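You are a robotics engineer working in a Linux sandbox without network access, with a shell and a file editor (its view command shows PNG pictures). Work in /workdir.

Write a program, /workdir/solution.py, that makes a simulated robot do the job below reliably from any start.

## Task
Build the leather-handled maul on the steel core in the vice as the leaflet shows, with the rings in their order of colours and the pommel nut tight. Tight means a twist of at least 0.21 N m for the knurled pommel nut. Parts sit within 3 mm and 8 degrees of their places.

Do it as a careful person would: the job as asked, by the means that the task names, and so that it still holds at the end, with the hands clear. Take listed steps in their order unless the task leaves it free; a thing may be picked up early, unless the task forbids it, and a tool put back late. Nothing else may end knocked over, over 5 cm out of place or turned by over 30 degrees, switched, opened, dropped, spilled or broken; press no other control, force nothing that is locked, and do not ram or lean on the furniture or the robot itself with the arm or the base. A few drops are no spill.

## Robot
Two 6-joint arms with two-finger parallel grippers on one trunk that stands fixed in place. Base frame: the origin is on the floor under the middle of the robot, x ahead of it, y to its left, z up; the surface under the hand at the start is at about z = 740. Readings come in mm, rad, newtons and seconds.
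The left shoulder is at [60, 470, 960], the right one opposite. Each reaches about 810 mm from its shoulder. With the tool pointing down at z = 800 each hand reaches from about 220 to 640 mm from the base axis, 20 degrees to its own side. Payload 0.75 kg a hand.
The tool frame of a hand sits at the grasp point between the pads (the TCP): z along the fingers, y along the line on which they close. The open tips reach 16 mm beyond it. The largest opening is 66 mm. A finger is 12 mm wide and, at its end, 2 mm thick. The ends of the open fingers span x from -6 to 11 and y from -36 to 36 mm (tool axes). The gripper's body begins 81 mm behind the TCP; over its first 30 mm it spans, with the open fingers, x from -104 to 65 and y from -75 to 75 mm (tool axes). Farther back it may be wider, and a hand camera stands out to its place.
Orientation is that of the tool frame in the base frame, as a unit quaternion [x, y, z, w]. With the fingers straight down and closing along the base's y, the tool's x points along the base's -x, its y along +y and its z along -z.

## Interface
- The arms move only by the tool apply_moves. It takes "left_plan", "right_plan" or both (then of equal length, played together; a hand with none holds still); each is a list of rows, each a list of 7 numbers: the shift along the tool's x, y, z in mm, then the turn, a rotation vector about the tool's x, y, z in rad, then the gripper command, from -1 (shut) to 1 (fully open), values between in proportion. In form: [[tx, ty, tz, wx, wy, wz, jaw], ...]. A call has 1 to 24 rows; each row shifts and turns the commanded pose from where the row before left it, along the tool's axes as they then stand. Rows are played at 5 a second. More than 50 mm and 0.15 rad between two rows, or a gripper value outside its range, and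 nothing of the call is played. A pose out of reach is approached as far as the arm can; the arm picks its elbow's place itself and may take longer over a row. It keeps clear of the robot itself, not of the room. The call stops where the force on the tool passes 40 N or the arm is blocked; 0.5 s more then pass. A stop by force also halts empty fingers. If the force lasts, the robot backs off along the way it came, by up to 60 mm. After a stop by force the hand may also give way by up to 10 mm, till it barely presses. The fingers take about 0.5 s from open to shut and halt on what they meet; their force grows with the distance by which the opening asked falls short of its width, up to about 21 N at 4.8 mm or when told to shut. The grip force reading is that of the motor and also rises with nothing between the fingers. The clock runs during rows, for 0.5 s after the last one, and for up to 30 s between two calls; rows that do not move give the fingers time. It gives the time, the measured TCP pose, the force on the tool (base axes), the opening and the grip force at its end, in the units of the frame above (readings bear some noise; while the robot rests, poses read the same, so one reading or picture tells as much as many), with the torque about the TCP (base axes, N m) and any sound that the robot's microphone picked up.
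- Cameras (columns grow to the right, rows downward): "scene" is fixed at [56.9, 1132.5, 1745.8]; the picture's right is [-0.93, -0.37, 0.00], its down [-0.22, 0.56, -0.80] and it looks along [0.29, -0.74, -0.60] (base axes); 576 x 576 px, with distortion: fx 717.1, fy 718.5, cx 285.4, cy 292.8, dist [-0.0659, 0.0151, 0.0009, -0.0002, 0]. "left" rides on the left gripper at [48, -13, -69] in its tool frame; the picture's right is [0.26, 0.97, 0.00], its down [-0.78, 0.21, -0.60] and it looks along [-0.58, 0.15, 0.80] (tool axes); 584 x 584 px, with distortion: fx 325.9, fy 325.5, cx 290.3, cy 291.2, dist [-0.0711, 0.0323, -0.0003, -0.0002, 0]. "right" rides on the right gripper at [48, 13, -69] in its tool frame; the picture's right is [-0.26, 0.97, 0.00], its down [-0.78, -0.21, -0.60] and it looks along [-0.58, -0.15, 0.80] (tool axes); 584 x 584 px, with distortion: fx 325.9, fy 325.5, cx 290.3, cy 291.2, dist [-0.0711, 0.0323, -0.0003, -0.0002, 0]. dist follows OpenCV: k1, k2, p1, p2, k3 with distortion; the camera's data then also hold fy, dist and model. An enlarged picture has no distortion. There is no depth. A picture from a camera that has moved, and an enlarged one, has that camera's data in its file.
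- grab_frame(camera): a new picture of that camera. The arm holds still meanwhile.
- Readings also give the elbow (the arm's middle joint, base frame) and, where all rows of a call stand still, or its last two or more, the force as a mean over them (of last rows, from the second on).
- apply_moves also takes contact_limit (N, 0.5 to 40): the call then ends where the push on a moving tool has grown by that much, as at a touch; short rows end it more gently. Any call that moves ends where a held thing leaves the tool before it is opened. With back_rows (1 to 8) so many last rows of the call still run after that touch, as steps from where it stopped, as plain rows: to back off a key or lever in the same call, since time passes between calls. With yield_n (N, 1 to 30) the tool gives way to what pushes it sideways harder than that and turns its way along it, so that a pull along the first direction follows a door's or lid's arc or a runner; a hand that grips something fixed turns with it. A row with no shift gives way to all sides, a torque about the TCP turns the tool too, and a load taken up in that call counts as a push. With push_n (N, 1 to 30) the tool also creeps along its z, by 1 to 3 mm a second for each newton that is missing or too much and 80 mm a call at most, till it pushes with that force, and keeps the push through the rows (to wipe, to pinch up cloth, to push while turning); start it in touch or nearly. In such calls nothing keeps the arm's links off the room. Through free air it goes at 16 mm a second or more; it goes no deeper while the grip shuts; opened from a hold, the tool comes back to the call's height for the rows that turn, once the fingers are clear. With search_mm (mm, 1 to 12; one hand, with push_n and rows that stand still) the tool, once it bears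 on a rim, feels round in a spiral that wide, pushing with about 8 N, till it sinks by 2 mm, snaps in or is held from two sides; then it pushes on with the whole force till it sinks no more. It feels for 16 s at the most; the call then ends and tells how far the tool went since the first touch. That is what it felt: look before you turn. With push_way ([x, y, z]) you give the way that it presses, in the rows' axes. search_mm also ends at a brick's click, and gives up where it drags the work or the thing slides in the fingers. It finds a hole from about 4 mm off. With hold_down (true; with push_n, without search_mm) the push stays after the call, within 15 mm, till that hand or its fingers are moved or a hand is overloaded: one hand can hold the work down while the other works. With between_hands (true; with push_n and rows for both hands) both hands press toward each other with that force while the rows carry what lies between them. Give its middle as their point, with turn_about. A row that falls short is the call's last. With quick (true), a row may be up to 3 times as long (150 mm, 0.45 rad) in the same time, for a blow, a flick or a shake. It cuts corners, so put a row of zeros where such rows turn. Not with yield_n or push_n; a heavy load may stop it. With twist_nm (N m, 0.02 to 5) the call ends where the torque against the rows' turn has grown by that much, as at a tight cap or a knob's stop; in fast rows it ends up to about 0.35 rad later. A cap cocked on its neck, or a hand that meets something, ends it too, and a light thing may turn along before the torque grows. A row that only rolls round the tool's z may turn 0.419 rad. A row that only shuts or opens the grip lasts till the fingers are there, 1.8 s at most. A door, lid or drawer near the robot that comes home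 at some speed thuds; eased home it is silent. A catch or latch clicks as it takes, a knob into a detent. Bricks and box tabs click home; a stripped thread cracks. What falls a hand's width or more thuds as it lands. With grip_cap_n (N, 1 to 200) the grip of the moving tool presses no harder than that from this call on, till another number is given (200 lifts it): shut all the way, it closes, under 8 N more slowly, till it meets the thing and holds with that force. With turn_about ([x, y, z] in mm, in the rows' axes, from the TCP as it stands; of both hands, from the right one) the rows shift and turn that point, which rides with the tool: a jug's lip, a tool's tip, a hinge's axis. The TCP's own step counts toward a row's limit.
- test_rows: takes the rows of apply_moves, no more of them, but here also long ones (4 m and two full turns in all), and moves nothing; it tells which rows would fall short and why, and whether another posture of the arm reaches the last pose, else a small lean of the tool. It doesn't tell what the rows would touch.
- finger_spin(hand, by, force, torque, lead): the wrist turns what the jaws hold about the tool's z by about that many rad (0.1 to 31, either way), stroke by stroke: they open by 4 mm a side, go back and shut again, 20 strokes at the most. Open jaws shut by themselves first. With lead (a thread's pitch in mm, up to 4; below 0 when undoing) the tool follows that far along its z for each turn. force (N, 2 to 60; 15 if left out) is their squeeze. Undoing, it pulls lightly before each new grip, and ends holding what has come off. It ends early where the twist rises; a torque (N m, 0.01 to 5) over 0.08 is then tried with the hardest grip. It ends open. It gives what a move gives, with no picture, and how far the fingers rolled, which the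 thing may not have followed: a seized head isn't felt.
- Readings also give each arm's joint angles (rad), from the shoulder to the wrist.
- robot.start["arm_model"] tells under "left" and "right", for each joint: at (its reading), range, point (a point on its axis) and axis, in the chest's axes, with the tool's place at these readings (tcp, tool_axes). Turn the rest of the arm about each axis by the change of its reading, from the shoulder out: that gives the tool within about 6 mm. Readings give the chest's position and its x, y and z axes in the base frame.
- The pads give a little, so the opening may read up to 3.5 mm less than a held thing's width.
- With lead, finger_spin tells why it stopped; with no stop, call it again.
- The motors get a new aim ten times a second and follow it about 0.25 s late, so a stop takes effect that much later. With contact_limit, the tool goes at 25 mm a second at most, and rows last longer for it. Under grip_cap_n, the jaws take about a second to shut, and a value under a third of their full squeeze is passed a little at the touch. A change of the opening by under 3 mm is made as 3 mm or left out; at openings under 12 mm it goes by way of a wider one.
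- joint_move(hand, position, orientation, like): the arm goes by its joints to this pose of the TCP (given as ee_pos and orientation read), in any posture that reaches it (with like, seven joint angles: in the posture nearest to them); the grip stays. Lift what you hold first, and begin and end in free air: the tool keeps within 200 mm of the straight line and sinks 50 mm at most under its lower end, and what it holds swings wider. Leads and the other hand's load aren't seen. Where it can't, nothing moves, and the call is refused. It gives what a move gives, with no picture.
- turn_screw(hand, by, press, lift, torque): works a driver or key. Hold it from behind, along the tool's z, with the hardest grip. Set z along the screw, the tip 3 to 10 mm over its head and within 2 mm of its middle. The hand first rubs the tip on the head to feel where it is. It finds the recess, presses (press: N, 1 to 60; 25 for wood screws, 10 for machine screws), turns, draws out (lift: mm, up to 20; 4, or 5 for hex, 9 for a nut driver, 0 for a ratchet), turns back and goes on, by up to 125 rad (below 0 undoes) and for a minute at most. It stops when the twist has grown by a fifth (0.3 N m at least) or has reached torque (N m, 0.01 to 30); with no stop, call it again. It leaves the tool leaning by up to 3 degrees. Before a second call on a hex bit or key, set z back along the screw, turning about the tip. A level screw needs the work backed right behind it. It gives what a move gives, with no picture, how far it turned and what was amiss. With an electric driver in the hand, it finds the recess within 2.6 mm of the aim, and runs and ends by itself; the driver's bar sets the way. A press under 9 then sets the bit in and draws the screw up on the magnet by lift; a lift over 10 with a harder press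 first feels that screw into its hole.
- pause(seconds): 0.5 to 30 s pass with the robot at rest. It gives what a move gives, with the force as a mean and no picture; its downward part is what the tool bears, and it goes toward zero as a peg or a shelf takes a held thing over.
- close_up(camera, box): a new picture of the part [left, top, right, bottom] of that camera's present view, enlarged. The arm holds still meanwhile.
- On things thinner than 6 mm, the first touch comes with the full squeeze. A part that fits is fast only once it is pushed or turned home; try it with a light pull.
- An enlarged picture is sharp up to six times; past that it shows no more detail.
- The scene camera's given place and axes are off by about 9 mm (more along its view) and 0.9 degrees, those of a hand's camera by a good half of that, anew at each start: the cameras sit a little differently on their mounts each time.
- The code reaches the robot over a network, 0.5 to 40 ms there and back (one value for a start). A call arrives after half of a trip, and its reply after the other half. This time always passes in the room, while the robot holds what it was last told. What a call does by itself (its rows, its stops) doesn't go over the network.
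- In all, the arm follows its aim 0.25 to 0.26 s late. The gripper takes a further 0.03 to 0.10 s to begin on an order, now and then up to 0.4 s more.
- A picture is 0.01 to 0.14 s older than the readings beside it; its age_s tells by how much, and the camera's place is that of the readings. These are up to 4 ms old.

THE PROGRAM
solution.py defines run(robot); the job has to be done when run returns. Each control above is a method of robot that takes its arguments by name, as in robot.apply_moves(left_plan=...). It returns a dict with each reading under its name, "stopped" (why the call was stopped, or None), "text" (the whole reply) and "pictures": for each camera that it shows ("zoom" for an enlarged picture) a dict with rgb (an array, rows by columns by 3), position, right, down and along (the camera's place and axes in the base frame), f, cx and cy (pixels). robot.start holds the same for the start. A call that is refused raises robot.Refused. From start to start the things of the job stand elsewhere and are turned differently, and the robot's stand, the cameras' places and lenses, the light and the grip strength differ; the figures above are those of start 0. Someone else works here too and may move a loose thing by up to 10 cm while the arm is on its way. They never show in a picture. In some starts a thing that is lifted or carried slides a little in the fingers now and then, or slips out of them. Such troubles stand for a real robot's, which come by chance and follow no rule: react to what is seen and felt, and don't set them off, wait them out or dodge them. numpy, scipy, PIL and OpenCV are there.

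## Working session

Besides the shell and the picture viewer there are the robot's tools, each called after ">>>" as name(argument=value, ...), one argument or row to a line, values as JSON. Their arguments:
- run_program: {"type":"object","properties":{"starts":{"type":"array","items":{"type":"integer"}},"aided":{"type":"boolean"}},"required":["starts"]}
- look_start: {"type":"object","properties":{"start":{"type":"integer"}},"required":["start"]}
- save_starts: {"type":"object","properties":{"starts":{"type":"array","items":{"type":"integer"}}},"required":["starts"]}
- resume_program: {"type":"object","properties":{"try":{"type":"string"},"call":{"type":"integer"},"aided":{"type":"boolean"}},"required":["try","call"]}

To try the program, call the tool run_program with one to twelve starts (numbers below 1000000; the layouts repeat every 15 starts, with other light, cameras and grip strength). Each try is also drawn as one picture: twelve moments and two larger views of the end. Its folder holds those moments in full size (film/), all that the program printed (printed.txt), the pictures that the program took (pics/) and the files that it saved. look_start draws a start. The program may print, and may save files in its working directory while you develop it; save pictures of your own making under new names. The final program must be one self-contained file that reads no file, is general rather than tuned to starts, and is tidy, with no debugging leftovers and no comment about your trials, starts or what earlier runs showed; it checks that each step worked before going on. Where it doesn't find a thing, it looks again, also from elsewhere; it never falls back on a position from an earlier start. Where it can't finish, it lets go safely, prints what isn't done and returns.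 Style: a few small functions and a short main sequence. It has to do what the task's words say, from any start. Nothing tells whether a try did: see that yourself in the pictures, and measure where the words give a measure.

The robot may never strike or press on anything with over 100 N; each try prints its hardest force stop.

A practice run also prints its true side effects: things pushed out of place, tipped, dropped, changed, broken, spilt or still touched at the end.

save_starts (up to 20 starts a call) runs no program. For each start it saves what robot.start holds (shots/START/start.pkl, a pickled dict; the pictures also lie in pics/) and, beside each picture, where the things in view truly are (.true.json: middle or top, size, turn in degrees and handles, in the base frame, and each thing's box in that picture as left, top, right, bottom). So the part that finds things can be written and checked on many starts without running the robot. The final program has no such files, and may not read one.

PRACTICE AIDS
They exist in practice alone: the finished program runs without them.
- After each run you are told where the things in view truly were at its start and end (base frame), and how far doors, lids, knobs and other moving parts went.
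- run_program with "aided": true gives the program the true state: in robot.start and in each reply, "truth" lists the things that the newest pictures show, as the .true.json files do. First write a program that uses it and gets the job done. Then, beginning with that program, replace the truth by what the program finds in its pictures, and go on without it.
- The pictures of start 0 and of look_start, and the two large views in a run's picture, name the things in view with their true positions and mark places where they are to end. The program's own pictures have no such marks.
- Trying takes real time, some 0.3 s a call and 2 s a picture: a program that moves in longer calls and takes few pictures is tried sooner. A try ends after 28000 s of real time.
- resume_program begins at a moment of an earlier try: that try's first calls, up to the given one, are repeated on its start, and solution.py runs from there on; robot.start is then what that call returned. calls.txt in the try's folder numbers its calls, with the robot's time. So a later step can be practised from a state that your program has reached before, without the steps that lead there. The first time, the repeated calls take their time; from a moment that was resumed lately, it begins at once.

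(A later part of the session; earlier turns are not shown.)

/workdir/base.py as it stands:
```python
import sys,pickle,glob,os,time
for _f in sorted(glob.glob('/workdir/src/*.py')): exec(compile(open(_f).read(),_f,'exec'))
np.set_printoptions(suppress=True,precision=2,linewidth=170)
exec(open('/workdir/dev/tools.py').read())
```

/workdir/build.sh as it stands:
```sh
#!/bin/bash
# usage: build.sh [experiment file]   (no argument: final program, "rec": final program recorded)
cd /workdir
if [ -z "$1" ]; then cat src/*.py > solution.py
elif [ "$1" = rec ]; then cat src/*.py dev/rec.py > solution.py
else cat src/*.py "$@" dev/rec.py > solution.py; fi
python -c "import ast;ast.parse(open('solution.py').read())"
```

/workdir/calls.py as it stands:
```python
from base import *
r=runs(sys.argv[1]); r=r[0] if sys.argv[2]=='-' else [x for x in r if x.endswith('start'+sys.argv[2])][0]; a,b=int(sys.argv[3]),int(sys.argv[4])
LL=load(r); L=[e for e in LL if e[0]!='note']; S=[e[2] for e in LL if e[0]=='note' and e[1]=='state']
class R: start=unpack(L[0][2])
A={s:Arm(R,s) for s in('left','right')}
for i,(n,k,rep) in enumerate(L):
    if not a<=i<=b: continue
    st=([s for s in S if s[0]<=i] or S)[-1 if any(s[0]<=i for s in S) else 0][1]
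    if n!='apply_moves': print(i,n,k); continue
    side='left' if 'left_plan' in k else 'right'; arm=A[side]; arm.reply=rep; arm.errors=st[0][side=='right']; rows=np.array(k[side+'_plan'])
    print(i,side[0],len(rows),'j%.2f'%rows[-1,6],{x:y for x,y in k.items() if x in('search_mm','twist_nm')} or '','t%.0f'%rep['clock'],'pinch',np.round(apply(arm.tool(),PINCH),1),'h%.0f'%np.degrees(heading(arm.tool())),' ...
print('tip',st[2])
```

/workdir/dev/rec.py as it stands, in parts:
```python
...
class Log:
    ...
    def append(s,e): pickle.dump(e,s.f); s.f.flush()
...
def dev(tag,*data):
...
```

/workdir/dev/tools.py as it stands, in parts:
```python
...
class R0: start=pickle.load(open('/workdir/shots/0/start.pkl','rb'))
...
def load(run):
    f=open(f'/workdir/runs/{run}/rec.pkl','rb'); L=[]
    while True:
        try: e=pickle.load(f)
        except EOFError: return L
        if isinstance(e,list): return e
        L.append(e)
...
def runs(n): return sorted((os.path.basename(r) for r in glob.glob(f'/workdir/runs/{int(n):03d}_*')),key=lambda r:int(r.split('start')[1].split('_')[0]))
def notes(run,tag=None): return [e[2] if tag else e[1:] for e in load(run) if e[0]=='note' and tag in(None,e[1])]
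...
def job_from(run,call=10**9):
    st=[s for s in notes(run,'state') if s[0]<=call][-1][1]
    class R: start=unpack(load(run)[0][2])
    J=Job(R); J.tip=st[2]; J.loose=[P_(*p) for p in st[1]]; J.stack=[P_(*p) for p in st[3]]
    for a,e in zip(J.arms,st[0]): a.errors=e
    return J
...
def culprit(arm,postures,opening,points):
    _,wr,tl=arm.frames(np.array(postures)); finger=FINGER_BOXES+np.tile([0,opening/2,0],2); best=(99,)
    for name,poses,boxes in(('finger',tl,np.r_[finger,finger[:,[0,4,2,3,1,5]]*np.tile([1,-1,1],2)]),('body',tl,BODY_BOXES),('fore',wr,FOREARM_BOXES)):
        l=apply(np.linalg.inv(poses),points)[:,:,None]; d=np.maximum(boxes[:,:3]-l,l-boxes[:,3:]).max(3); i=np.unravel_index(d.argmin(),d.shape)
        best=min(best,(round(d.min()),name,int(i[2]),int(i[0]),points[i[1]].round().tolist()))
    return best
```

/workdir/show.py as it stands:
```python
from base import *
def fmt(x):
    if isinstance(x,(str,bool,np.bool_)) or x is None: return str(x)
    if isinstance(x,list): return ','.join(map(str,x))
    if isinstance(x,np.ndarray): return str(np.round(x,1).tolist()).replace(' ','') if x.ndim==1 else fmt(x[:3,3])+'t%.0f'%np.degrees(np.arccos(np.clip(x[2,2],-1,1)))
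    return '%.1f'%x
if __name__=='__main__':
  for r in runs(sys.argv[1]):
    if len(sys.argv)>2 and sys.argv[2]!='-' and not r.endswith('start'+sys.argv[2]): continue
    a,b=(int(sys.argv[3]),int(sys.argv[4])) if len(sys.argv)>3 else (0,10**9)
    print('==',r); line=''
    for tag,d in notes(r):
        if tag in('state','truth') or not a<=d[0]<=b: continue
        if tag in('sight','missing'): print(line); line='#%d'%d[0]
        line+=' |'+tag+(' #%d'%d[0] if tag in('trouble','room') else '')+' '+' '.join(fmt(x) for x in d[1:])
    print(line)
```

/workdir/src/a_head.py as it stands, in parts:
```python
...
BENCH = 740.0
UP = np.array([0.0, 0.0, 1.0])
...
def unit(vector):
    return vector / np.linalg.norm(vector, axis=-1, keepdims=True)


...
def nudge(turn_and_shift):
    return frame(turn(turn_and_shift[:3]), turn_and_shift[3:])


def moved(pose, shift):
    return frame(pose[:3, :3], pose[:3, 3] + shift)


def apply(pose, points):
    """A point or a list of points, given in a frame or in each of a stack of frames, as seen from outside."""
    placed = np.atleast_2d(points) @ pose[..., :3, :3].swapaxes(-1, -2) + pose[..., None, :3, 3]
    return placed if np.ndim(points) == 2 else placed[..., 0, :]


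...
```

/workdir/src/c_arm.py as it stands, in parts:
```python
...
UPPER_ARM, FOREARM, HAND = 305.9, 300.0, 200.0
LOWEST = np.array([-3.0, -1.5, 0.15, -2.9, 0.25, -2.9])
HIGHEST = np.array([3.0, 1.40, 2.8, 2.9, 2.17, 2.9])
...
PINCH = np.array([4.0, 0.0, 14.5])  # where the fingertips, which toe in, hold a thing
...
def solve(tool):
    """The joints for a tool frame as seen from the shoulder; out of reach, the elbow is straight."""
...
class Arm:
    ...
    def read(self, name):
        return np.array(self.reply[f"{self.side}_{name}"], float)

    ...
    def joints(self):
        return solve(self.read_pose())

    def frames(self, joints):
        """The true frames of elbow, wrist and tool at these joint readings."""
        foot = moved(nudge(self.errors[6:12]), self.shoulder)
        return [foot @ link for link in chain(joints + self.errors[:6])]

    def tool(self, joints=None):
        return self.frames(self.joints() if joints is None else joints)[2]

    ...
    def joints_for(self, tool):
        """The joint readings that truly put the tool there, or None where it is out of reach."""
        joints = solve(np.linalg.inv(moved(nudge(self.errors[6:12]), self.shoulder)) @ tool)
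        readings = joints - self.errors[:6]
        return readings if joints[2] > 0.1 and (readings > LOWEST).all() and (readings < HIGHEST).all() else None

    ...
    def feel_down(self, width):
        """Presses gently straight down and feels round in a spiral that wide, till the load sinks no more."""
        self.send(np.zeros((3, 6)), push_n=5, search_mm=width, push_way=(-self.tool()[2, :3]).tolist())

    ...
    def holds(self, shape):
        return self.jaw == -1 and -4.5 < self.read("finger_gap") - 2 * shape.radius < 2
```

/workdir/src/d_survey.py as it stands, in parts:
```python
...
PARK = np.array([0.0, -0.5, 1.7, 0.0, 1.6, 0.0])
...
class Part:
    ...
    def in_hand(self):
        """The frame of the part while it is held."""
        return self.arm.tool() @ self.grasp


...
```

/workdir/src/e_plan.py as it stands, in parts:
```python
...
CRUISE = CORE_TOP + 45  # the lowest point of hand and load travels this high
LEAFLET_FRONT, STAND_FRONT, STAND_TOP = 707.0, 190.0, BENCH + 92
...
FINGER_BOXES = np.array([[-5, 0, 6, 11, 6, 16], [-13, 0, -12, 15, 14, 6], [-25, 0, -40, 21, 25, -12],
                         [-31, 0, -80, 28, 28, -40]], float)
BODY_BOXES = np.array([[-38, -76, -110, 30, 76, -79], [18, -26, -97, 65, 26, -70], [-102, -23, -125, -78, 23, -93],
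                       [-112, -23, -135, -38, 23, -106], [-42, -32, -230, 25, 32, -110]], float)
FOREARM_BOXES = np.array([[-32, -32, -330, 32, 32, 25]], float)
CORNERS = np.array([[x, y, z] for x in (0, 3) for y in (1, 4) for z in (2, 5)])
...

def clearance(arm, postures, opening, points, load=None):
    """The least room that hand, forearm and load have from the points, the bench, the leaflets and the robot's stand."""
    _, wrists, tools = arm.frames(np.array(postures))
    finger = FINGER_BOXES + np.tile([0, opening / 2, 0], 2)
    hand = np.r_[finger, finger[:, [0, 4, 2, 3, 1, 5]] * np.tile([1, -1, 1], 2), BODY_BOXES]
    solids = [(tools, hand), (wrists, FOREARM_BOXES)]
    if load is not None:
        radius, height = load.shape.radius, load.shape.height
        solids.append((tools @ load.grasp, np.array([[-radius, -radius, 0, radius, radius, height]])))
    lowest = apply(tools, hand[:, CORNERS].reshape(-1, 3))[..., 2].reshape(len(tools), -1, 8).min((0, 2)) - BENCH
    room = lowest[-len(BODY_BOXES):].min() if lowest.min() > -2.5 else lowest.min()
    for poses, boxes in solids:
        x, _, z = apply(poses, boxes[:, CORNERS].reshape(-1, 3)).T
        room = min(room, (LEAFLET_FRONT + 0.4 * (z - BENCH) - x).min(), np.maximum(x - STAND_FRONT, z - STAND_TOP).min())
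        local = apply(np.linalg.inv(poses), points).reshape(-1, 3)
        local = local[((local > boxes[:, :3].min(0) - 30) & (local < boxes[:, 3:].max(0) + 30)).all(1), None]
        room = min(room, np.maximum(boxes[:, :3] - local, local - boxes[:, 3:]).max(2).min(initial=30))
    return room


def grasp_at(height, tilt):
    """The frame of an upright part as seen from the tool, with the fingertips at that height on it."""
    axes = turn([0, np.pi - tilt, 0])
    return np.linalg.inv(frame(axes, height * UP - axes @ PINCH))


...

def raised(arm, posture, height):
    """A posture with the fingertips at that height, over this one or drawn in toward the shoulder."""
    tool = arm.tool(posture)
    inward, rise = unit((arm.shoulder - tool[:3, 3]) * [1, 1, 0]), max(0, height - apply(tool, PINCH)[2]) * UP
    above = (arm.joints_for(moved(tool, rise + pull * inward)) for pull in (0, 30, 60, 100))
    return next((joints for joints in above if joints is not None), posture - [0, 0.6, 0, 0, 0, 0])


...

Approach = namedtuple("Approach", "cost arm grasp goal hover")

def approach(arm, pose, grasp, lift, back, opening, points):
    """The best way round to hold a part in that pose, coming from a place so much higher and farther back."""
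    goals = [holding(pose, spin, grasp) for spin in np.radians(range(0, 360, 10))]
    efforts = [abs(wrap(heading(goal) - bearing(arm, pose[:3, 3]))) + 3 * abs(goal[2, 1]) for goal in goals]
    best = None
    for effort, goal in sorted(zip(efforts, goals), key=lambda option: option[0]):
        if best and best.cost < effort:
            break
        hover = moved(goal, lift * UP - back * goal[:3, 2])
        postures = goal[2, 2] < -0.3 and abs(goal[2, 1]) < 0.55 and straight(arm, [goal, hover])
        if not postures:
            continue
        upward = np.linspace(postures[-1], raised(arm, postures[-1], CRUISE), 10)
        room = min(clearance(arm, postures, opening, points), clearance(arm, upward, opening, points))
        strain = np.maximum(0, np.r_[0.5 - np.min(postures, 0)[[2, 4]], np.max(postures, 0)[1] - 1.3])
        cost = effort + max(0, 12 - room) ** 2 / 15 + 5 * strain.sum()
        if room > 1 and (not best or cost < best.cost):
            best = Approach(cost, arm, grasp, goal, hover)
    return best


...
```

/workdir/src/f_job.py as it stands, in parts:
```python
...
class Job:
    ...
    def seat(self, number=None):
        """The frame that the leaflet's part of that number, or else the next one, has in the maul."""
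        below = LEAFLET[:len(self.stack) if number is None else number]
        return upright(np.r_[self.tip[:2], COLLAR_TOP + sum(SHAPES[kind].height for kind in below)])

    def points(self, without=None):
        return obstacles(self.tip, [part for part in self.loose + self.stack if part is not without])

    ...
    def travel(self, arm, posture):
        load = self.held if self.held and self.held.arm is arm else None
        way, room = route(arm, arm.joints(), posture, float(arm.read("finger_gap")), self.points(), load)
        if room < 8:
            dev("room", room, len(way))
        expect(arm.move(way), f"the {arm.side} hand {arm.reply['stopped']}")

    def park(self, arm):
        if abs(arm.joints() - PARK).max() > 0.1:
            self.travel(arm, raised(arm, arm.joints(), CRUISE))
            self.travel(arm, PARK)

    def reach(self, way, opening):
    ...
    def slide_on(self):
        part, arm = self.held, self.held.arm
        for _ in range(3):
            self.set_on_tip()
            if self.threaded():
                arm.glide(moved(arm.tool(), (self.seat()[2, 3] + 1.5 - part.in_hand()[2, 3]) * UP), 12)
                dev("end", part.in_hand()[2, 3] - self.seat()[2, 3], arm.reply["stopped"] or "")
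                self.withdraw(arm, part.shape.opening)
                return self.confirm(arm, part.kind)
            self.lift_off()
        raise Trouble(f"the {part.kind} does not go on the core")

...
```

```bash
cd /workdir; python calls.py 39 1 162 168; python calls.py 39 1 295 301; python calls.py 39 14 149 155; python - <<'E'
from base import *
J=job_from('039_start14',124); L=[e for e in load('039_start14') if e[0]!='note']; a=J.arms[0]
for i in(121,122,123):
    if 'clock' in L[i][2]: a.reply=L[i][2]; print(i,a.joints(), a.joints_for(a.tool()) is None)
T=a.tool(); B=moved(T,10*UP-45*T[:3,2]); print(solve(np.linalg.inv(moved(nudge(a.errors[6:12]),a.shoulder))@B)-a.errors[:6])
q=a.joints(); r=raised(a,q,CRUISE); P=np.linspace(q,r,12); print([round(clearance(a,[p],60,J.points()),1) for p in P]); print(culprit(a,P[2:],60,J.points())); print(apply(a.tool(P),PINCH).round())
print(R0.start['arm_model']['left']['range'])
E
```

```text
162 l 4 j-1.00  t337 pinch [ 466.9  168.3 1040.5] h-10 F [ 2. -3. -0.] M [-0.03  0.02 -0.07] gap 52.8 g22  
163 l 3 j-1.00 {'search_mm': 4} t344 pinch [ 463.3  168.9 1015.5] h-10 F [-0. -0. -0.] M [-0.01  0.08 -0.09] gap 52.8 g22 stopped in row 3 (left hand): it sank and bears again, or is held from two sides; the commanded pose is now the measured one 
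164 close_up {'camera': 'left', 'box': [43, 0, 495, 451]}
165 l 24 j-1.00  t349 pinch [466.9 168.7 845.3] h-10 F [-1.  1.  0.] M [ 0.03  0.04 -0.03] gap 52.8 g21  
166 l 4 j-1.00  t351 pinch [467.2 168.6 839.1] h-10 F [-5.  3.  3.] M [ 0.33  0.15 -0.02] gap 52.8 g22  
167 l 3 j1.00  t352 pinch [468.1 166.3 841. ] h-11 F [1. 1. 1.] M [ 0.01  0.06 -0.04] gap 65.6 g0  
168 l 8 j1.00  t354 pinch [433.3 171.5 878.8] h-10 F [ 2. -2. -2.] M [ 0.   -0.07  0.05] gap 65.6 g0  
tip [464.93 169.07 989.06]
295 l 5 j-1.00  t614 pinch [ 466.7  170.8 1000.7] h-39 F [-0. -1.  1.] M [ 0.02  0.05 -0.04] gap 32.8 g22  
296 l 4 j-1.00  t615 pinch [465.2 168.2 999.3] h-39 F [-0.  1.  1.] M [ 0.02  0.06 -0.01] gap 32.8 g22  
297 l 3 j-1.00 {'search_mm': 4} t620 pinch [465.2 168.8 966.6] h-39 F [-2.  2.  2.] M [-0.06 -0.05 -0.01] gap 32.8 g22 stopped in row 3 (left hand): it sank and bears again, or is held from two sides; the commanded pose is now the measured one 
298 close_up {'camera': 'left', 'box': [123, 113, 394, 384]}
299 l 6 j-1.00  t622 pinch [467.  167.6 942.7] h-39 F [-4.  2.  4.] M [0.07 0.14 0.03] gap 32.4 g21  
300 l 3 j0.39  t624 pinch [467.8 167.3 941.4] h-39 F [-1.  1.  0.] M [ 0.01  0.07 -0.05] gap 46.4 g0  
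301 l 8 j0.39  t626 pinch [448.5 180.4 991.9] h-39 F [ 2. -0. -2.] M [-0.03 -0.04  0.  ] gap 46.4 g0  
tip [464.93 169.35 989.06]
149 r 4 j-1.00  t324 pinch [ 465.2 -130.5 1040.7] h10 F [-0. -0. -0.] M [-0.06  0.06 -0.03] gap 52.5 g34  
150 r 3 j-1.00 {'search_mm': 4} t330 pinch [ 463.3 -131.8 1013.2] h10 F [ 2. -1. -3.] M [ 0.12 -0.08  0.  ] gap 52.2 g33 stopped in row 3 (right hand): it sank and bears again, or is held from two sides; the commanded pose is now the measured one 
151 close_up {'camera': 'right', 'box': [45, 0, 479, 434]}
152 r 24 j-1.00  t336 pinch [ 466.4 -130.2  842.1] h10 F [-5. -4.  4.] M [-0.26  0.02 -0.02] gap 52.2 g32  
153 r 2 j-1.00  t337 pinch [ 466.4 -130.3  841.9] h10 F [-4. -4.  2.] M [-0.22  0.   -0.04] gap 52.2 g32  
154 r 3 j1.00  t338 pinch [ 466.5 -130.4  841.6] h10 F [-1. -3.  2.] M [0.06 0.02 0.02] gap 65.9 g0  
155 r 8 j1.00  t340 pinch [ 432.8 -133.5  880.5] h10 F [ 2.  2. -2.] M [0.03 0.04 0.01] gap 65.9 g0  
tip [ 464.65 -131.02  988.85]
122 [-1.02  1.28  0.75  0.58  0.25 -0.71] False
123 [-1.02  1.28  0.75  0.59  0.25 -0.71] False
[-1.03  1.08  1.03  0.82  0.2  -0.95]
[np.float64(1.1), np.float64(7.9), np.float64(3.2), np.float64(4.8), np.float64(17.1), np.float64(16.3), np.float64(17.6), np.float64(18.0), np.float64(19.0), np.float64(21.1), np.float64(23.5), np.float64(29.0)]
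(3, 'body', 2, 0, [461.0, -127.0, 973.0])
[[ 464. -133.  779.]
 [ 471. -136.  802.]
 [ 477. -138.  826.]
 [ 481. -140.  849.]
 [ 484. -141.  873.]
 [ 485. -141.  896.]
 [ 485. -141.  919.]
 [ 483. -141.  943.]
 [ 480. -139.  966.]
 [ 476. -138.  989.]
 [ 471. -136. 1011.]
 [ 464. -133. 1034.]]
[[-3.05433, 3.05433], [-1.81514, 1.22173], [0.0, 0.0], [0.03491, 3.10669], [-3.05433, 3.05433], [-1.8326, 2.19911], [-3.05433, 3.05433]]
```

```bash
cd /workdir; python - <<'E'
p='/workdir/src/e_plan.py'; s=open(p).read()
a=s.index('def clearance('); b=s.index('def grasp_at(')
s=s[:a]+'''def clearance(arm, postures, opening, points, load=None):
    """The room that hand, forearm and load have in each posture: from the points, bench, leaflets and robot's stand."""
    _, wrists, tools = arm.frames(np.array(postures))
    finger = FINGER_BOXES + np.tile([0, opening / 2, 0], 2)
    hand = np.r_[finger, finger[:, [0, 4, 2, 3, 1, 5]] * np.tile([1, -1, 1], 2), BODY_BOXES]
    solids = [(tools, hand), (wrists, FOREARM_BOXES)]
    if load is not None:
        radius, height = load.shape.radius, load.shape.height
        solids.append((tools @ load.grasp, np.array([[-radius, -radius, 0, radius, radius, height]])))
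    lowest = apply(tools, hand[:, CORNERS].reshape(-1, 3))[..., 2].reshape(len(tools), -1, 8).min(2) - BENCH
    room = np.where(lowest.min(1) > -2.5, lowest[:, -len(BODY_BOXES):].min(1), lowest.min(1))
    for poses, boxes in solids:
        x, _, z = apply(poses, boxes[:, CORNERS].reshape(-1, 3)).T
        room = np.min([room, *(LEAFLET_FRONT + 0.4 * (z - BENCH) - x), *np.maximum(x - STAND_FRONT, z - STAND_TOP)], axis=0)
        local = apply(np.linalg.inv(poses), points)
        near = ((local > boxes[:, :3].min(0) - 30) & (local < boxes[:, 3:].max(0) + 30)).all(2)
        local = local[near][:, None]
        np.minimum.at(room, near.nonzero()[0], np.maximum(boxes[:, :3] - local, local - boxes[:, 3:]).max(2).min(1))
    return room


'''+s[b:]
a=s.index('def raised('); b=s.index('Approach = ')
s=s[:a]+'''def climb(arm, posture, height):
    """Postures that take the fingertips straight up to that height, drawn in toward the shoulder where need be."""
    tool, postures = arm.tool(posture), [posture]
    inward, rise = unit((arm.shoulder - tool[:3, 3]) * [1, 1, 0]), max(0, height - apply(tool, PINCH)[2])
    for lift in np.linspace(0, rise, int(rise / 35) + 2)[1:]:
        above = (arm.joints_for(moved(tool, lift * UP + pull * inward)) for pull in range(0, 101, 10))
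        postures.append(next((joints for joints in above if joints is not None and abs(joints - postures[-1]).max() < 0.8),
                             postures[-1] - [0, 0.07, 0, 0, 0, 0]))
    return postures[1:]


def route(arm, start, goal, opening, points, load=None):
    """The postures to pass for a short way with room to spare, and the least room on it."""
    hang = 0 if load is None else load.shape.hold + load.shape.radius / 2
    up, down = climb(arm, start, CRUISE + hang), climb(arm, goal, CRUISE + hang)[::-1]
    best = np.inf, [], 0
    for stops in ([], up, down, up + down, up + [PARK] + down, up[:3] + [PARK] + down):
        way = [start, *stops, goal]
        postures = np.concatenate([np.linspace(a, b, int(abs(a - b) @ [35, 35, 25, 10, 10, 5]) + 2)[1:]
                                   for a, b in zip(way, way[1:])])
        room = np.minimum(clearance(arm, postures, opening, points, load), apply(arm.tool(postures), PINCH)[:, 2] - BENCH - 15)
        cost = np.sum(np.maximum(0, 24 - room) ** 3) + 5 * len(postures)
        if cost < best[0]:
            best = cost, way[1:], room.min()
        if room.min() > 22:
            break
    return best[1:]


'''+s[b:]
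s=s.replace('''        if not postures:
            continue
        upward = np.linspace(postures[-1], raised(arm, postures[-1], CRUISE), 10)
        room = min(clearance(arm, postures, opening, points), clearance(arm, upward, opening, points))
''','''        if not postures or np.min(postures, 0)[4] < 0.25:
            continue
        room = clearance(arm, postures + climb(arm, postures[-1], CRUISE), opening, points).min()
''')
open(p,'w').write(s)
p='/workdir/src/c_arm.py'; s=open(p).read()
s=s.replace("LOWEST = np.array([-3.0, -1.5, 0.15, -2.9, 0.25, -2.9])","LOWEST = np.array([-3.0, -1.5, 0.15, -2.9, 0.1, -2.9])")
open(p,'w').write(s)
p='/workdir/src/f_job.py'; s=open(p).read()
s=s.replace('''            self.travel(arm, raised(arm, arm.joints(), CRUISE))
            self.travel(arm, PARK)
''','''            self.travel(arm, PARK)
''')
s=s.replace('''                dev("end", part.in_hand()[2, 3] - self.seat()[2, 3], arm.reply["stopped"] or "")
''','''                if part.in_hand()[2, 3] > self.seat()[2, 3] + 4 and arm.holds(part.shape):
                    dev("short", part.in_hand()[2, 3] - self.seat()[2, 3])
                    arm.feel_down(1.5)
                dev("end", part.in_hand()[2, 3] - self.seat()[2, 3], "")
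''')
open(p,'w').write(s)
E
grep -n raised src/*.py; python - <<'E'
from base import *
J=job_from('039_start14',124); L=[e for e in load('039_start14') if e[0]!='note']; a=J.arms[0]; a.reply=L[123][2]
t=time.time(); w,room=route(a,a.joints(),PARK,60,J.points()); print(time.time()-t,room,len(w)); print(apply(a.tool(np.array(w)),PINCH).round())
E
export OMP_NUM_THREADS=1 OPENBLAS_NUM_THREADS=1; (python tplan.py 0 1 2 3 4 5 6 7 > /tmp/a.txt 2>&1 & python tplan.py 8 9 10 11 12 13 14 > /tmp/b.txt 2>&1; wait); cat /tmp/a.txt /tmp/b.txt
```

```text
0.05920600891113281 3.527125282873044 9
[[ 464. -133.  811.]
 [ 464. -133.  842.]
 [ 464. -133.  874.]
 [ 464. -133.  906.]
 [ 464. -133.  938.]
 [ 464. -133.  970.]
 [ 464. -133. 1002.]
 [ 464. -133. 1034.]
 [ 260.  471. 1132.]]
0 | 2.1l50 1.1l50 1.8r50 0.9l40 0.5l20 0.0l20 0.7l20 1.7l40 0.7l40 0.1l20 0.6l20 1.7l30 4s
1 [teal  1.8 [540 101]->[330  30] 0] | 2.8l50 1.1l50 1.0l50 0.8l40 0.7l30 0.3l20 1.0l30 0.9l40 1.4l30 1.3l40 1.3l30 [nut 0.9 [628 -45]->[470   9] 0] 0.2l20 11s
2 | 2.2l50 1.3l50 0.9l50 0.9r40 0.1l30 1.0l40 0.7r30 1.3l46 1.7r46 0.7l30 0.1r30 0.8l30 4s
3 | 2.1l50 1.2l50 1.0r46 0.7l40 0.4l40 0.1r30 0.4r20 0.7l40 0.6r20 0.6r40 0.6r46 2.0l46 4s
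4 | 2.3r50 1.2r50 1.1r46 1.1r50 0.8r30 0.3r30 0.0r20 1.2r30 1.3l50 1.4r40 0.2r20 0.8r40 3s
5 | 2.2l50 1.2l50 1.0r40 0.5l40 0.6l30 0.7l40 0.8r40 0.7r40 0.7l40 0.6l46 0.6r46 1.1r46 4s
6 | 2.1l50 1.2l50 1.0r46 0.6l40 0.1r30 0.6l40 0.4r20 0.6l40 0.6l40 0.7r46 0.2r30 0.9r46 3s
7 | 4.0l50 1.1r50 1.1r40 1.0r50 0.9r30 0.1r30 0.1r20 1.4l50 0.9r30 0.8r40 1.4r40 0.5r30 4s
8 | 2.3r50 1.1l50 2.3l40 0.6r40 0.7r40 0.1r30 0.7l40 0.7l30 0.8r30 0.5r30 0.4l40 0.9r50 3s
9 | 2.2l50 1.2l50 1.1r40 0.7l40 0.5l30 0.6l30 0.5r30 4.4r30 1.2r46 1.2l30 0.6l40 0.8r50 4s
10 | 3.8r50 1.1r50 0.9r46 0.9r40 0.7r30 0.1r20 0.8r40 1.5l50 0.8r40 1.5l50 0.5r20 0.8r20 4s
11 | 2.3r50 1.1r50 7.2r50 1.1r40 0.8r30 1.0r30 1.4l50 2.2l50 1.2r40 0.6r40 0.3r20 0.7r20 3s
12 | 2.3l50 1.2l50 1.1l40 1.9l50 0.2l30 0.1l20 1.8l30 [teal  0.1 [631 -83]->[370 150] 0] 0.8l46 0.8l46 [brown 0.0 [ 535 -110]->[350  29] 0] 0.2l20 0.7l20 1.2l30 8s
13 | 2.3l50 1.1l50 1.0l40 0.7l40 0.6l40 0.6l40 0.5r30 0.6l40 1.0r30 0.3r30 0.6r50 0.8r30 3s
14 | 4.0l50 1.2r50 1.0r50 0.9r50 0.9r30 0.0r30 1.3l50 0.1r20 0.9r30 0.0r20 0.1r20 0.9r40 3s
```

```bash
cd /workdir; ./build.sh rec
```

```text
(no output)
```

>>> run_program(
  starts=[14,4,7,10,11,12],
  aided=true,
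)

```text
start 14: the program ran to its end; ended at 1145 s after 464 calls; force stops 0; side effects: none; picture: runs/040_start14/film.png
truly, at the start (base frame, mm): wide brass washer middle [597.0, 96.0, 744.0], turned -107.0 degrees; maul head middle [582.0, -79.0, 775.0], turned -10.0 degrees; tapered brass ferrule middle [549.0, -337.0, 748.0], turned -37.0 degrees; leather handle ring middle [324.0, -46.0, 747.0], turned 122.0 degrees; leather handle ring middle [276.0, -196.0, 747.0], turned -144.0 degrees; leather handle ring middle [295.0, 39.0, 747.0], turned -35.0 degrees; leather handle ring middle [485.0, 165.0, 747.0], turned -46.0 degrees; leather handle ring middle [412.0, 103.0, 747.0], turned -109.0 degrees; leather handle ring middle [357.0, -228.0, 747.0], turned 45.0 degrees; leather handle ring middle [472.0, 32.0, 747.0], turned -69.0 degrees; steel butt ring middle [591.0, -240.0, 745.0], turned 39.0 degrees; knurled pommel nut middle [433.0, -259.0, 751.0], turned 178.0 degrees
truly, at the end (base frame, mm): wide brass washer middle [465.0, -130.0, 778.0], turned -168.0 degrees; maul head middle [465.0, -130.0, 818.0], turned -68.0 degrees; tapered brass ferrule middle [465.0, -130.0, 861.0], turned -71.0 degrees; leather handle ring middle [465.0, -130.0, 876.0], turned 112.0 degrees; leather handle ring middle [465.0, -130.0, 945.0], turned 179.0 degrees; leather handle ring middle [465.0, -130.0, 932.0], turned -57.0 degrees; leather handle ring middle [465.0, -130.0, 918.0], turned -43.0 degrees; leather handle ring middle [465.0, -130.0, 904.0], turned -127.0 degrees; leather handle ring middle [465.0, -130.0, 890.0], turned 94.0 degrees; leather handle ring middle [465.0, -130.0, 959.0], turned -49.0 degrees; steel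 butt ring middle [465.0, -130.0, 971.0], turned 56.0 degrees; knurled pommel nut middle [465.0, -130.0, 988.0], turned 110.0 degrees
Trouble: the right hand stopped in row 16 (right hand): the held thing left the tool; the commanded pose is now the measured one.
The maul is built and its nut is tight.

start 4: the program ran to its end; ended at 979 s after 413 calls; force stops 0; side effects: none; picture: runs/040_start4/film.png
truly, at the start (base frame, mm): wide brass washer middle [471.0, -274.0, 744.0], turned 51.0 degrees; maul head middle [378.0, -83.0, 775.0], turned -91.0 degrees; tapered brass ferrule middle [598.0, -354.0, 748.0], turned 166.0 degrees; leather handle ring middle [374.0, 11.0, 747.0], turned 60.0 degrees; leather handle ring middle [471.0, 238.0, 747.0], turned 162.0 degrees; leather handle ring middle [285.0, -374.0, 747.0], turned 52.0 degrees; leather handle ring middle [623.0, -247.0, 747.0], turned -59.0 degrees; leather handle ring middle [455.0, 90.0, 747.0], turned -97.0 degrees; leather handle ring middle [486.0, -413.0, 747.0], turned 111.0 degrees; leather handle ring middle [576.0, -103.0, 747.0], turned -98.0 degrees; steel butt ring middle [549.0, -231.0, 745.0], turned -39.0 degrees; knurled pommel nut middle [352.0, -294.0, 751.0], turned 48.0 degrees
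truly, at the end (base frame, mm): wide brass washer middle [465.0, -130.0, 778.0], turned 75.0 degrees; maul head middle [465.0, -130.0, 818.0], turned -100.0 degrees; tapered brass ferrule middle [465.0, -130.0, 861.0], turned -123.0 degrees; leather handle ring middle [465.0, -130.0, 876.0], turned 111.0 degrees; leather handle ring middle [465.0, -130.0, 945.0], turned 140.0 degrees; leather handle ring middle [465.0, -130.0, 932.0], turned 12.0 degrees; leather handle ring middle [465.0, -130.0, 918.0], turned -38.0 degrees; leather handle ring middle [465.0, -130.0, 904.0], turned -109.0 degrees; leather handle ring middle [465.0, -130.0, 890.0], turned 101.0 degrees; leather handle ring middle [465.0, -130.0, 959.0], turned -148.0 degrees; steel butt ring middle [465.0, -130.0, 971.0], turned -36.0 degrees; knurled pommel nut middle [465.0, -130.0, 988.0], turned 40.0 degrees
The maul is built and its nut is tight.

start 7: the program ran to its end; ended at 1070 s after 453 calls; force stops 0; side effects: none; picture: runs/040_start7/film.png
truly, at the start (base frame, mm): wide brass washer middle [540.0, 137.0, 744.0], turned -46.0 degrees; maul head middle [319.0, -93.0, 775.0], turned -51.0 degrees; tapered brass ferrule middle [392.0, 27.0, 748.0], turned -54.0 degrees; leather handle ring middle [266.0, -162.0, 747.0], turned -85.0 degrees; leather handle ring middle [366.0, -219.0, 747.0], turned 30.0 degrees; leather handle ring middle [561.0, 55.0, 747.0], turned 100.0 degrees; leather handle ring middle [600.0, -112.0, 747.0], turned 45.0 degrees; leather handle ring middle [342.0, 128.0, 747.0], turned 157.0 degrees; leather handle ring middle [514.0, -15.0, 747.0], turned -48.0 degrees; leather handle ring middle [628.0, -255.0, 747.0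], turned -168.0 degrees; steel butt ring middle [438.0, -465.0, 745.0], turned 20.0 degrees; knurled pommel nut middle [581.0, -177.0, 751.0], turned -170.0 degrees
truly, at the end (base frame, mm): wide brass washer middle [465.0, -130.0, 778.0], turned -105.0 degrees; maul head middle [465.0, -130.0, 818.0], turned -121.0 degrees; tapered brass ferrule middle [465.0, -130.0, 861.0], turned -133.0 degrees; leather handle ring middle [465.0, -130.0, 959.0], turned -147.0 degrees; leather handle ring middle [465.0, -130.0, 890.0], turned 81.0 degrees; leather handle ring middle [465.0, -130.0, 932.0], turned 48.0 degrees; leather handle ring middle [465.0, -130.0, 918.0], turned 46.0 degrees; leather handle ring middle [466.0, -130.0, 904.0], turned 140.0 degrees; leather handle ring middle [465.0, -130.0, 945.0], turned -8.0 degrees; leather handle ring middle [465.0, -130.0, 876.0], turned 152.0 degrees; steel butt ring middle [465.0, -130.0, 971.0], turned 144.0 degrees; knurled pommel nut middle [465.0, -130.0, 988.0], turned 128.0 degrees
The maul is built and its nut is tight.

start 10: the program ran to its end; ended at 1033 s after 449 calls; force stops 0; side effects: none; picture: runs/040_start10/film.png
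truly, at the start (base frame, mm): wide brass washer middle [320.0, -202.0, 744.0], turned 174.0 degrees; maul head middle [532.0, -239.0, 775.0], turned -41.0 degrees; tapered brass ferrule middle [394.0, -203.0, 748.0], turned -158.0 degrees; leather handle ring middle [616.0, -56.0, 747.0], turned 173.0 degrees; leather handle ring middle [489.0, 68.0, 747.0], turned 71.0 degrees; leather handle ring middle [502.0, 0.0, 747.0], turned 87.0 degrees; leather handle ring middle [379.0, 161.0, 747.0], turned -96.0 degrees; leather handle ring middle [542.0, 127.0, 747.0], turned -111.0 degrees; leather handle ring middle [440.0, -359.0, 747.0], turned 123.0 degrees; leather handle ring middle [568.0, -5.0, 747.0], turned -123.0 degrees; steel butt ring middle [383.0, -89.0, 745.0], turned -59.0 degrees; knurled pommel nut middle [521.0, -332.0, 751.0], turned 173.0 degrees
truly, at the end (base frame, mm): wide brass washer middle [466.0, -130.0, 778.0], turned -115.0 degrees; maul head middle [465.0, -130.0, 818.0], turned -92.0 degrees; tapered brass ferrule middle [465.0, -130.0, 861.0], turned -155.0 degrees; leather handle ring middle [465.0, -130.0, 876.0], turned -164.0 degrees; leather handle ring middle [465.0, -130.0, 890.0], turned 51.0 degrees; leather handle ring middle [465.0, -130.0, 904.0], turned 87.0 degrees; leather handle ring middle [465.0, -130.0, 918.0], turned -127.0 degrees; leather handle ring middle [465.0, -130.0, 932.0], turned -101.0 degrees; leather handle ring middle [465.0, -130.0, 946.0], turned 87.0 degrees; leather handle ring middle [465.0, -130.0, 959.0], turned -111.0 degrees; steel butt ring middle [465.0, -130.0, 971.0], turned -37.0 degrees; knurled pommel nut middle [465.0, -130.0, 988.0], turned -172.0 degrees
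The maul is built and its nut is tight.

start 11: the program ran to its end; ended at 1115 s after 478 calls; force stops 0; side effects: none; picture: runs/040_start11/film.png
truly, at the start (base frame, mm): wide brass washer middle [438.0, 93.0, 744.0], turned 149.0 degrees; maul head middle [337.0, -60.0, 775.0], turned -85.0 degrees; tapered brass ferrule middle [584.0, -62.0, 748.0], turned -47.0 degrees; leather handle ring middle [633.0, -211.0, 747.0], turned 37.0 degrees; leather handle ring middle [244.0, -35.0, 747.0], turned 161.0 degrees; leather handle ring middle [312.0, -215.0, 747.0], turned -13.0 degrees; leather handle ring middle [563.0, 188.0, 747.0], turned 81.0 degrees; leather handle ring middle [631.0, 23.0, 747.0], turned -16.0 degrees; leather handle ring middle [507.0, -345.0, 747.0], turned -68.0 degrees; leather handle ring middle [376.0, -203.0, 747.0], turned -9.0 degrees; steel butt ring middle [578.0, -414.0, 745.0], turned 88.0 degrees; knurled pommel nut middle [511.0, -268.0, 751.0], turned 82.0 degrees
truly, at the end (base frame, mm): wide brass washer middle [465.0, -130.0, 778.0], turned 130.0 degrees; maul head middle [465.0, -130.0, 818.0], turned -154.0 degrees; tapered brass ferrule middle [465.0, -130.0, 861.0], turned -117.0 degrees; leather handle ring middle [465.0, -130.0, 959.0], turned 87.0 degrees; leather handle ring middle [465.0, -130.0, 945.0], turned 60.0 degrees; leather handle ring middle [465.0, -130.0, 904.0], turned -70.0 degrees; leather handle ring middle [465.0, -130.0, 918.0], turned 23.0 degrees; leather handle ring middle [465.0, -130.0, 932.0], turned -22.0 degrees; leather handle ring middle [465.0, -130.0, 890.0], turned -56.0 degrees; leather handle ring middle [465.0, -130.0, 876.0], turned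 -19.0 degrees; steel butt ring middle [465.0, -130.0, 971.0], turned 116.0 degrees; knurled pommel nut middle [465.0, -130.0, 988.0], turned 26.0 degrees
Trouble: the fingers did not close on the brown ring.
The maul is built and its nut is tight.

start 12: the program ran to its end; ended at 1061 s after 475 calls; force stops 0; side effects: none; picture: runs/040_start12/film.png
truly, at the start (base frame, mm): wide brass washer middle [297.0, 158.0, 744.0], turned -33.0 degrees; maul head middle [544.0, 12.0, 775.0], turned 55.0 degrees; tapered brass ferrule middle [586.0, 194.0, 748.0], turned 157.0 degrees; leather handle ring middle [535.0, -110.0, 747.0], turned 82.0 degrees; leather handle ring middle [432.0, 275.0, 747.0], turned -97.0 degrees; leather handle ring middle [631.0, -83.0, 747.0], turned -50.0 degrees; leather handle ring middle [244.0, 303.0, 747.0], turned 31.0 degrees; leather handle ring middle [616.0, 311.0, 747.0], turned -107.0 degrees; leather handle ring middle [448.0, -29.0, 747.0], turned 111.0 degrees; leather handle ring middle [567.0, 128.0, 747.0], turned 17.0 degrees; steel butt ring middle [274.0, 6.0, 745.0], turned -139.0 degrees; knurled pommel nut middle [436.0, 57.0, 751.0], turned -163.0 degrees; dog collar middle [440.0, -462.0, 755.0], turned -90.0 degrees
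truly, at the end (base frame, mm): wide brass washer middle [465.0, 170.0, 778.0], turned 45.0 degrees; maul head middle [465.0, 170.0, 818.0], turned 56.0 degrees; tapered brass ferrule middle [465.0, 170.0, 861.0], turned 149.0 degrees; leather handle ring middle [465.0, 170.0, 959.0], turned 123.0 degrees; leather handle ring middle [465.0, 170.0, 946.0], turned -108.0 degrees; leather handle ring middle [465.0, 170.0, 932.0], turned -50.0 degrees; leather handle ring middle [465.0, 170.0, 918.0], turned 130.0 degrees; leather handle ring middle [465.0, 170.0, 904.0], turned -126.0 degrees; leather handle ring middle [465.0, 170.0, 890.0], turned 121.0 degrees; leather handle ring middle [465.0, 170.0, 876.0], turned 107.0 degrees; steel butt ring middle [465.0, 170.0, 971.0], turned -82.0 degrees; knurled pommel nut middle [465.0, 170.0, 988.0], turned 94.0 degrees; dog collar middle [440.0, -462.0, 755.0], turned -90.0 degrees
The maul is built and its nut is tight.
```

```bash
cd /workdir; python brief.py 40
```

```text
== 040_start4 lifts 12
  #298 pull 0.1   turns 22 total 6.1 ['1.91', '1.93', '1.92', '1.23*', '0.19*', '0.19*']
== 040_start7 lifts 12
  #227 grasp teal ring [-1.3 -1.4 -0.4] 8deg 2.2
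  #295 grasp butt ring [-0.5 -0.   0.6] 9deg 2.0
  #317 pull 0.2   turns 24 total 6.2 ['1.92', '1.28*', '0.60', '0.23*', '0.23*', '0.24*']
== 040_start10 lifts 12
  #64 grasp washer [-0.3 -0.2 -0.8] 9deg 2.4
  #313 pull -0.0   turns 26 total 6.4 ['0.60', '0.25*', '0.60', '0.24*', '0.25*', '0.25*']
== 040_start11 lifts 13
  #250 TROUBLE brown ring 0.0s after grip [ 632. -215.  760.] None
     moved: [('brown ring', [638, -292, 747], 0)]
     moved: [('brown ring', [638, -292, 747], 0)]
  #303 found brown ring [636.8,-296.6,740.0]t0
  #359 pull 0.2   turns 22 total 6.1 ['1.92', '1.92', '1.92', '1.49*', '0.52*', '0.05*']
== 040_start12 lifts 14
  #242 put 0.2 [329.9,149.8,740.3] 0.5
  #300 put 0.5 [350.9,31.2,741.4] 0.5
  #366 pull 0.3   turns 22 total 6.0 ['1.92', '1.92', '1.92', '1.06*', '0.03*', '0.03*']
== 040_start14 lifts 13
  #78 sight head [0.8 3.4] 3.5
  #86 TROUBLE head 8.1s after grip [ 553. -123. 1094.] stopped in row 16 (right hand): the held thing left the tool; the comm
     moved: [('head', [574, -82, 775], 0)]
     moved: [('head', [574, -82, 775], 0)]
  #139 found head [573.7,-82.7,740.0]t0
  #355 pull 0.3   turns 22 total 6.0 ['1.91', '1.92', '1.92', '1.06*', '0.03*', '0.05*']
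```

```bash
cd /workdir; cat > nutend.py <<'E'
from base import *
for n in sys.argv[1:]:
  for r in runs(n):
    L=[e for e in load(r) if e[0]!='note']; T=notes(r,'turn')
    if not T: continue
    out=[]
    for d in T[-7:]:
        n_,k,rep=L[d[0]-1]; s='left' if 'left_plan' in k else 'right'; pre=L[d[0]-2][2]; post=L[d[0]][2]
        out.append('%.2f%s(%.2f %.2f %.2f)'%(d[1],'*' if d[2] else '',pre[s+'_moment'][2],rep[s+'_moment'][2],post[s+'_moment'][2]))
    print(r,s[0],'g%.0f gap%.1f'%(rep[s+'_grip_force'],rep[s+'_finger_gap']),*out)
E
python nutend.py 39 40; python - <<'E'
from base import *
r='040_start10'; L=[e for e in load(r) if e[0]!='note']; T=notes(r,'turn')
for d in T[-3:]: print(L[d[0]-1][2]['text'][:420]); print()
E
cat dev/e_nut14.py
```

```text
039_start0 l g20 gap28.9 1.92(-0.04 0.09 0.01) 1.93(-0.01 0.05 0.00) 1.93(-0.02 0.09 -0.01) 1.92(0.02 0.09 -0.01) 1.30*(-0.03 -0.06 -0.05) 0.24*(-0.06 -0.14 -0.05) 0.25*(0.08 -0.11 -0.04)
039_start1 l g21 gap28.8 1.92(-0.06 0.09 0.02) 1.92(0.05 0.05 -0.02) 1.92(-0.06 0.09 0.04) 1.92(-0.04 0.09 -0.01) 1.84*(-0.10 -0.09 -0.02) 0.22*(-0.06 -0.01 -0.06) 0.22*(0.00 -0.05 -0.01)
039_start5 r g28 gap28.8 1.92(-0.04 0.10 0.05) 1.91(-0.06 0.12 0.04) 1.92(0.05 0.09 0.04) 1.92(0.04 0.10 0.06) 1.79*(-0.06 -0.07 -0.05) 0.20*(0.03 -0.19 0.01) 0.21*(0.08 -0.08 -0.02)
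039_start14 r g33 gap28.8 1.92(0.08 0.04 0.04) 1.93(0.02 0.02 -0.02) 1.92(-0.09 0.11 0.01) 1.91(-0.11 0.07 0.04) 1.13*(-0.08 -0.01 -0.01) 0.07*(-0.01 -0.16 -0.03) 0.09*(-0.09 -0.11 -0.07)
040_start4 r g33 gap28.7 1.92(-0.05 0.05 -0.02) 1.91(-0.09 0.07 0.10) 1.93(-0.03 0.05 -0.02) 1.92(-0.06 0.11 0.02) 1.23*(-0.09 -0.10 0.03) 0.19*(-0.10 -0.12 -0.05) 0.19*(-0.04 -0.16 -0.08)
040_start7 r g25 gap28.9 1.92(0.06 0.04 -0.03) 1.92(0.01 0.08 0.01) 1.28*(-0.08 -0.04 -0.06) 0.60(0.15 0.06 0.04) 0.23*(0.05 -0.06 0.01) 0.23*(-0.05 -0.15 -0.04) 0.24*(0.07 -0.08 -0.03)
040_start10 r g33 gap28.6 1.35*(0.08 -0.07 -0.03) 0.60(0.19 0.19 -0.03) 0.25*(-0.12 -0.27 -0.04) 0.60(0.23 0.19 0.06) 0.24*(-0.13 -0.21 -0.05) 0.25*(-0.11 -0.17 -0.07) 0.25*(-0.10 -0.19 -0.04)
040_start11 r g26 gap29.4 1.92(-0.09 0.08 0.05) 1.92(-0.12 0.05 0.08) 1.92(0.00 0.08 0.06) 1.92(-0.03 0.06 0.00) 1.49*(-0.11 -0.20 -0.03) 0.52*(0.06 -0.08 -0.07) 0.05*(0.00 -0.14 -0.08)
040_start12 l g28 gap29.0 1.92(0.03 0.04 -0.01) 1.92(-0.02 0.08 0.00) 1.92(-0.04 0.08 0.00) 1.92(0.02 0.06 0.01) 1.06*(-0.01 -0.07 -0.03) 0.03*(0.12 -0.07 0.01) 0.03*(0.07 -0.03 -0.05)
040_start14 r g32 gap28.8 1.91(-0.10 0.07 0.03) 1.91(-0.09 0.04 0.06) 1.92(-0.09 0.03 0.05) 1.92(-0.09 0.09 0.02) 1.06*(-0.08 -0.15 -0.02) 0.03*(-0.08 -0.13 -0.02) 0.05*(0.10 -0.13 -0.04)
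clock: 1006.9
left_ee_pos: [255.2, 472.9, 1151.1]
left_orientation: [-0.006, 0.985, -0.002, 0.174]
left_ft_force: [-1.1, 0.5, 0.4]
left_moment: [0.0, 0.0, -0.03]
left_finger_gap: 41.5
left_grip_force: 0.0
left_joint angles: [-0.028, -0.714, 0.0, 1.899, 0.012, 1.606, -0.014]
left_elbow: [-90.9, 466.1, 1226.0]
right_ee_pos: [462.7, -127.6, 1000.6]
right_orientation: [-0.631, 0.739, 0.131, 0.195]
right_ft_force: [-0.6, 

clock: 1015.2
left_ee_pos: [255.2, 472.9, 1151.1]
left_orientation: [-0.006, 0.985, -0.002, 0.174]
left_ft_force: [-0.1, -0.1, -0.6]
left_moment: [0.02, 0.01, 0.03]
left_finger_gap: 41.5
left_grip_force: 0.0
left_joint angles: [-0.028, -0.714, 0.0, 1.899, 0.012, 1.606, -0.014]
left_elbow: [-90.9, 466.1, 1226.0]
right_ee_pos: [462.1, -129.4, 999.6]
right_orientation: [-0.633, 0.736, 0.127, 0.204]
right_ft_force: [-0.5

clock: 1023.5
left_ee_pos: [255.2, 472.9, 1151.1]
left_orientation: [-0.006, 0.985, -0.002, 0.174]
left_ft_force: [-0.3, 0.2, 0.5]
left_moment: [-0.01, 0.02, 0.0]
left_finger_gap: 41.5
left_grip_force: 0.0
left_joint angles: [-0.028, -0.714, 0.0, 1.899, 0.012, 1.606, -0.014]
left_elbow: [-90.9, 466.1, 1226.0]
right_ee_pos: [462.2, -129.9, 999.2]
right_orientation: [-0.632, 0.737, 0.125, 0.204]
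right_ft_force: [-0.8, 

def run(robot):
    arms,P,tip=restore(robot,'015_start4'); b,a=arms; a.jaw=.45
    c=np.array([468.3,-123.8,976.3]); radial=np.arctan2(*(c-a.shoulder)[1::-1]); t=np.radians(28)
    def see(tag):
        robot.grab_frame(camera='scene'); n=[t for t in robot.truth if 'nut' in t['name']][0]; u=[t for t in robot.truth if 'butt' in t['name']][0]; print(tag,zs(robot)[7:],int(n['yaw']),int(u['yaw']),end=' | ')
    def pose(h,z):
        R=pointing(radial+np.radians(h),0); return frame(R,c+z*UP-R@[1.5,0,14.5])
    see('0'); line(a,moved(a.tool(),40*UP)); see('up'); a.move([PARK]); see('park'); robot.pause(seconds=20); see('wait')
    a.move([a.joints_for(pose(0,40))]); line(a,pose(0,11)); a.settle(pose(0,11),1); see('back'); a.grip(0); see('grip')
    def roll(by,n):
        print()
        for i in range(n):
            a.send(np.array([[0,0,0,0,0,by],[0]*6,[0]*6])); see(int(100*a.read('moment')[2]))
    roll(.05,8); a.grip(48); a.settle(pose(-50,11),1); a.grip(0); roll(-.12,18); a.grip(48); see('open'); a.grip(0); roll(.12,18)
```

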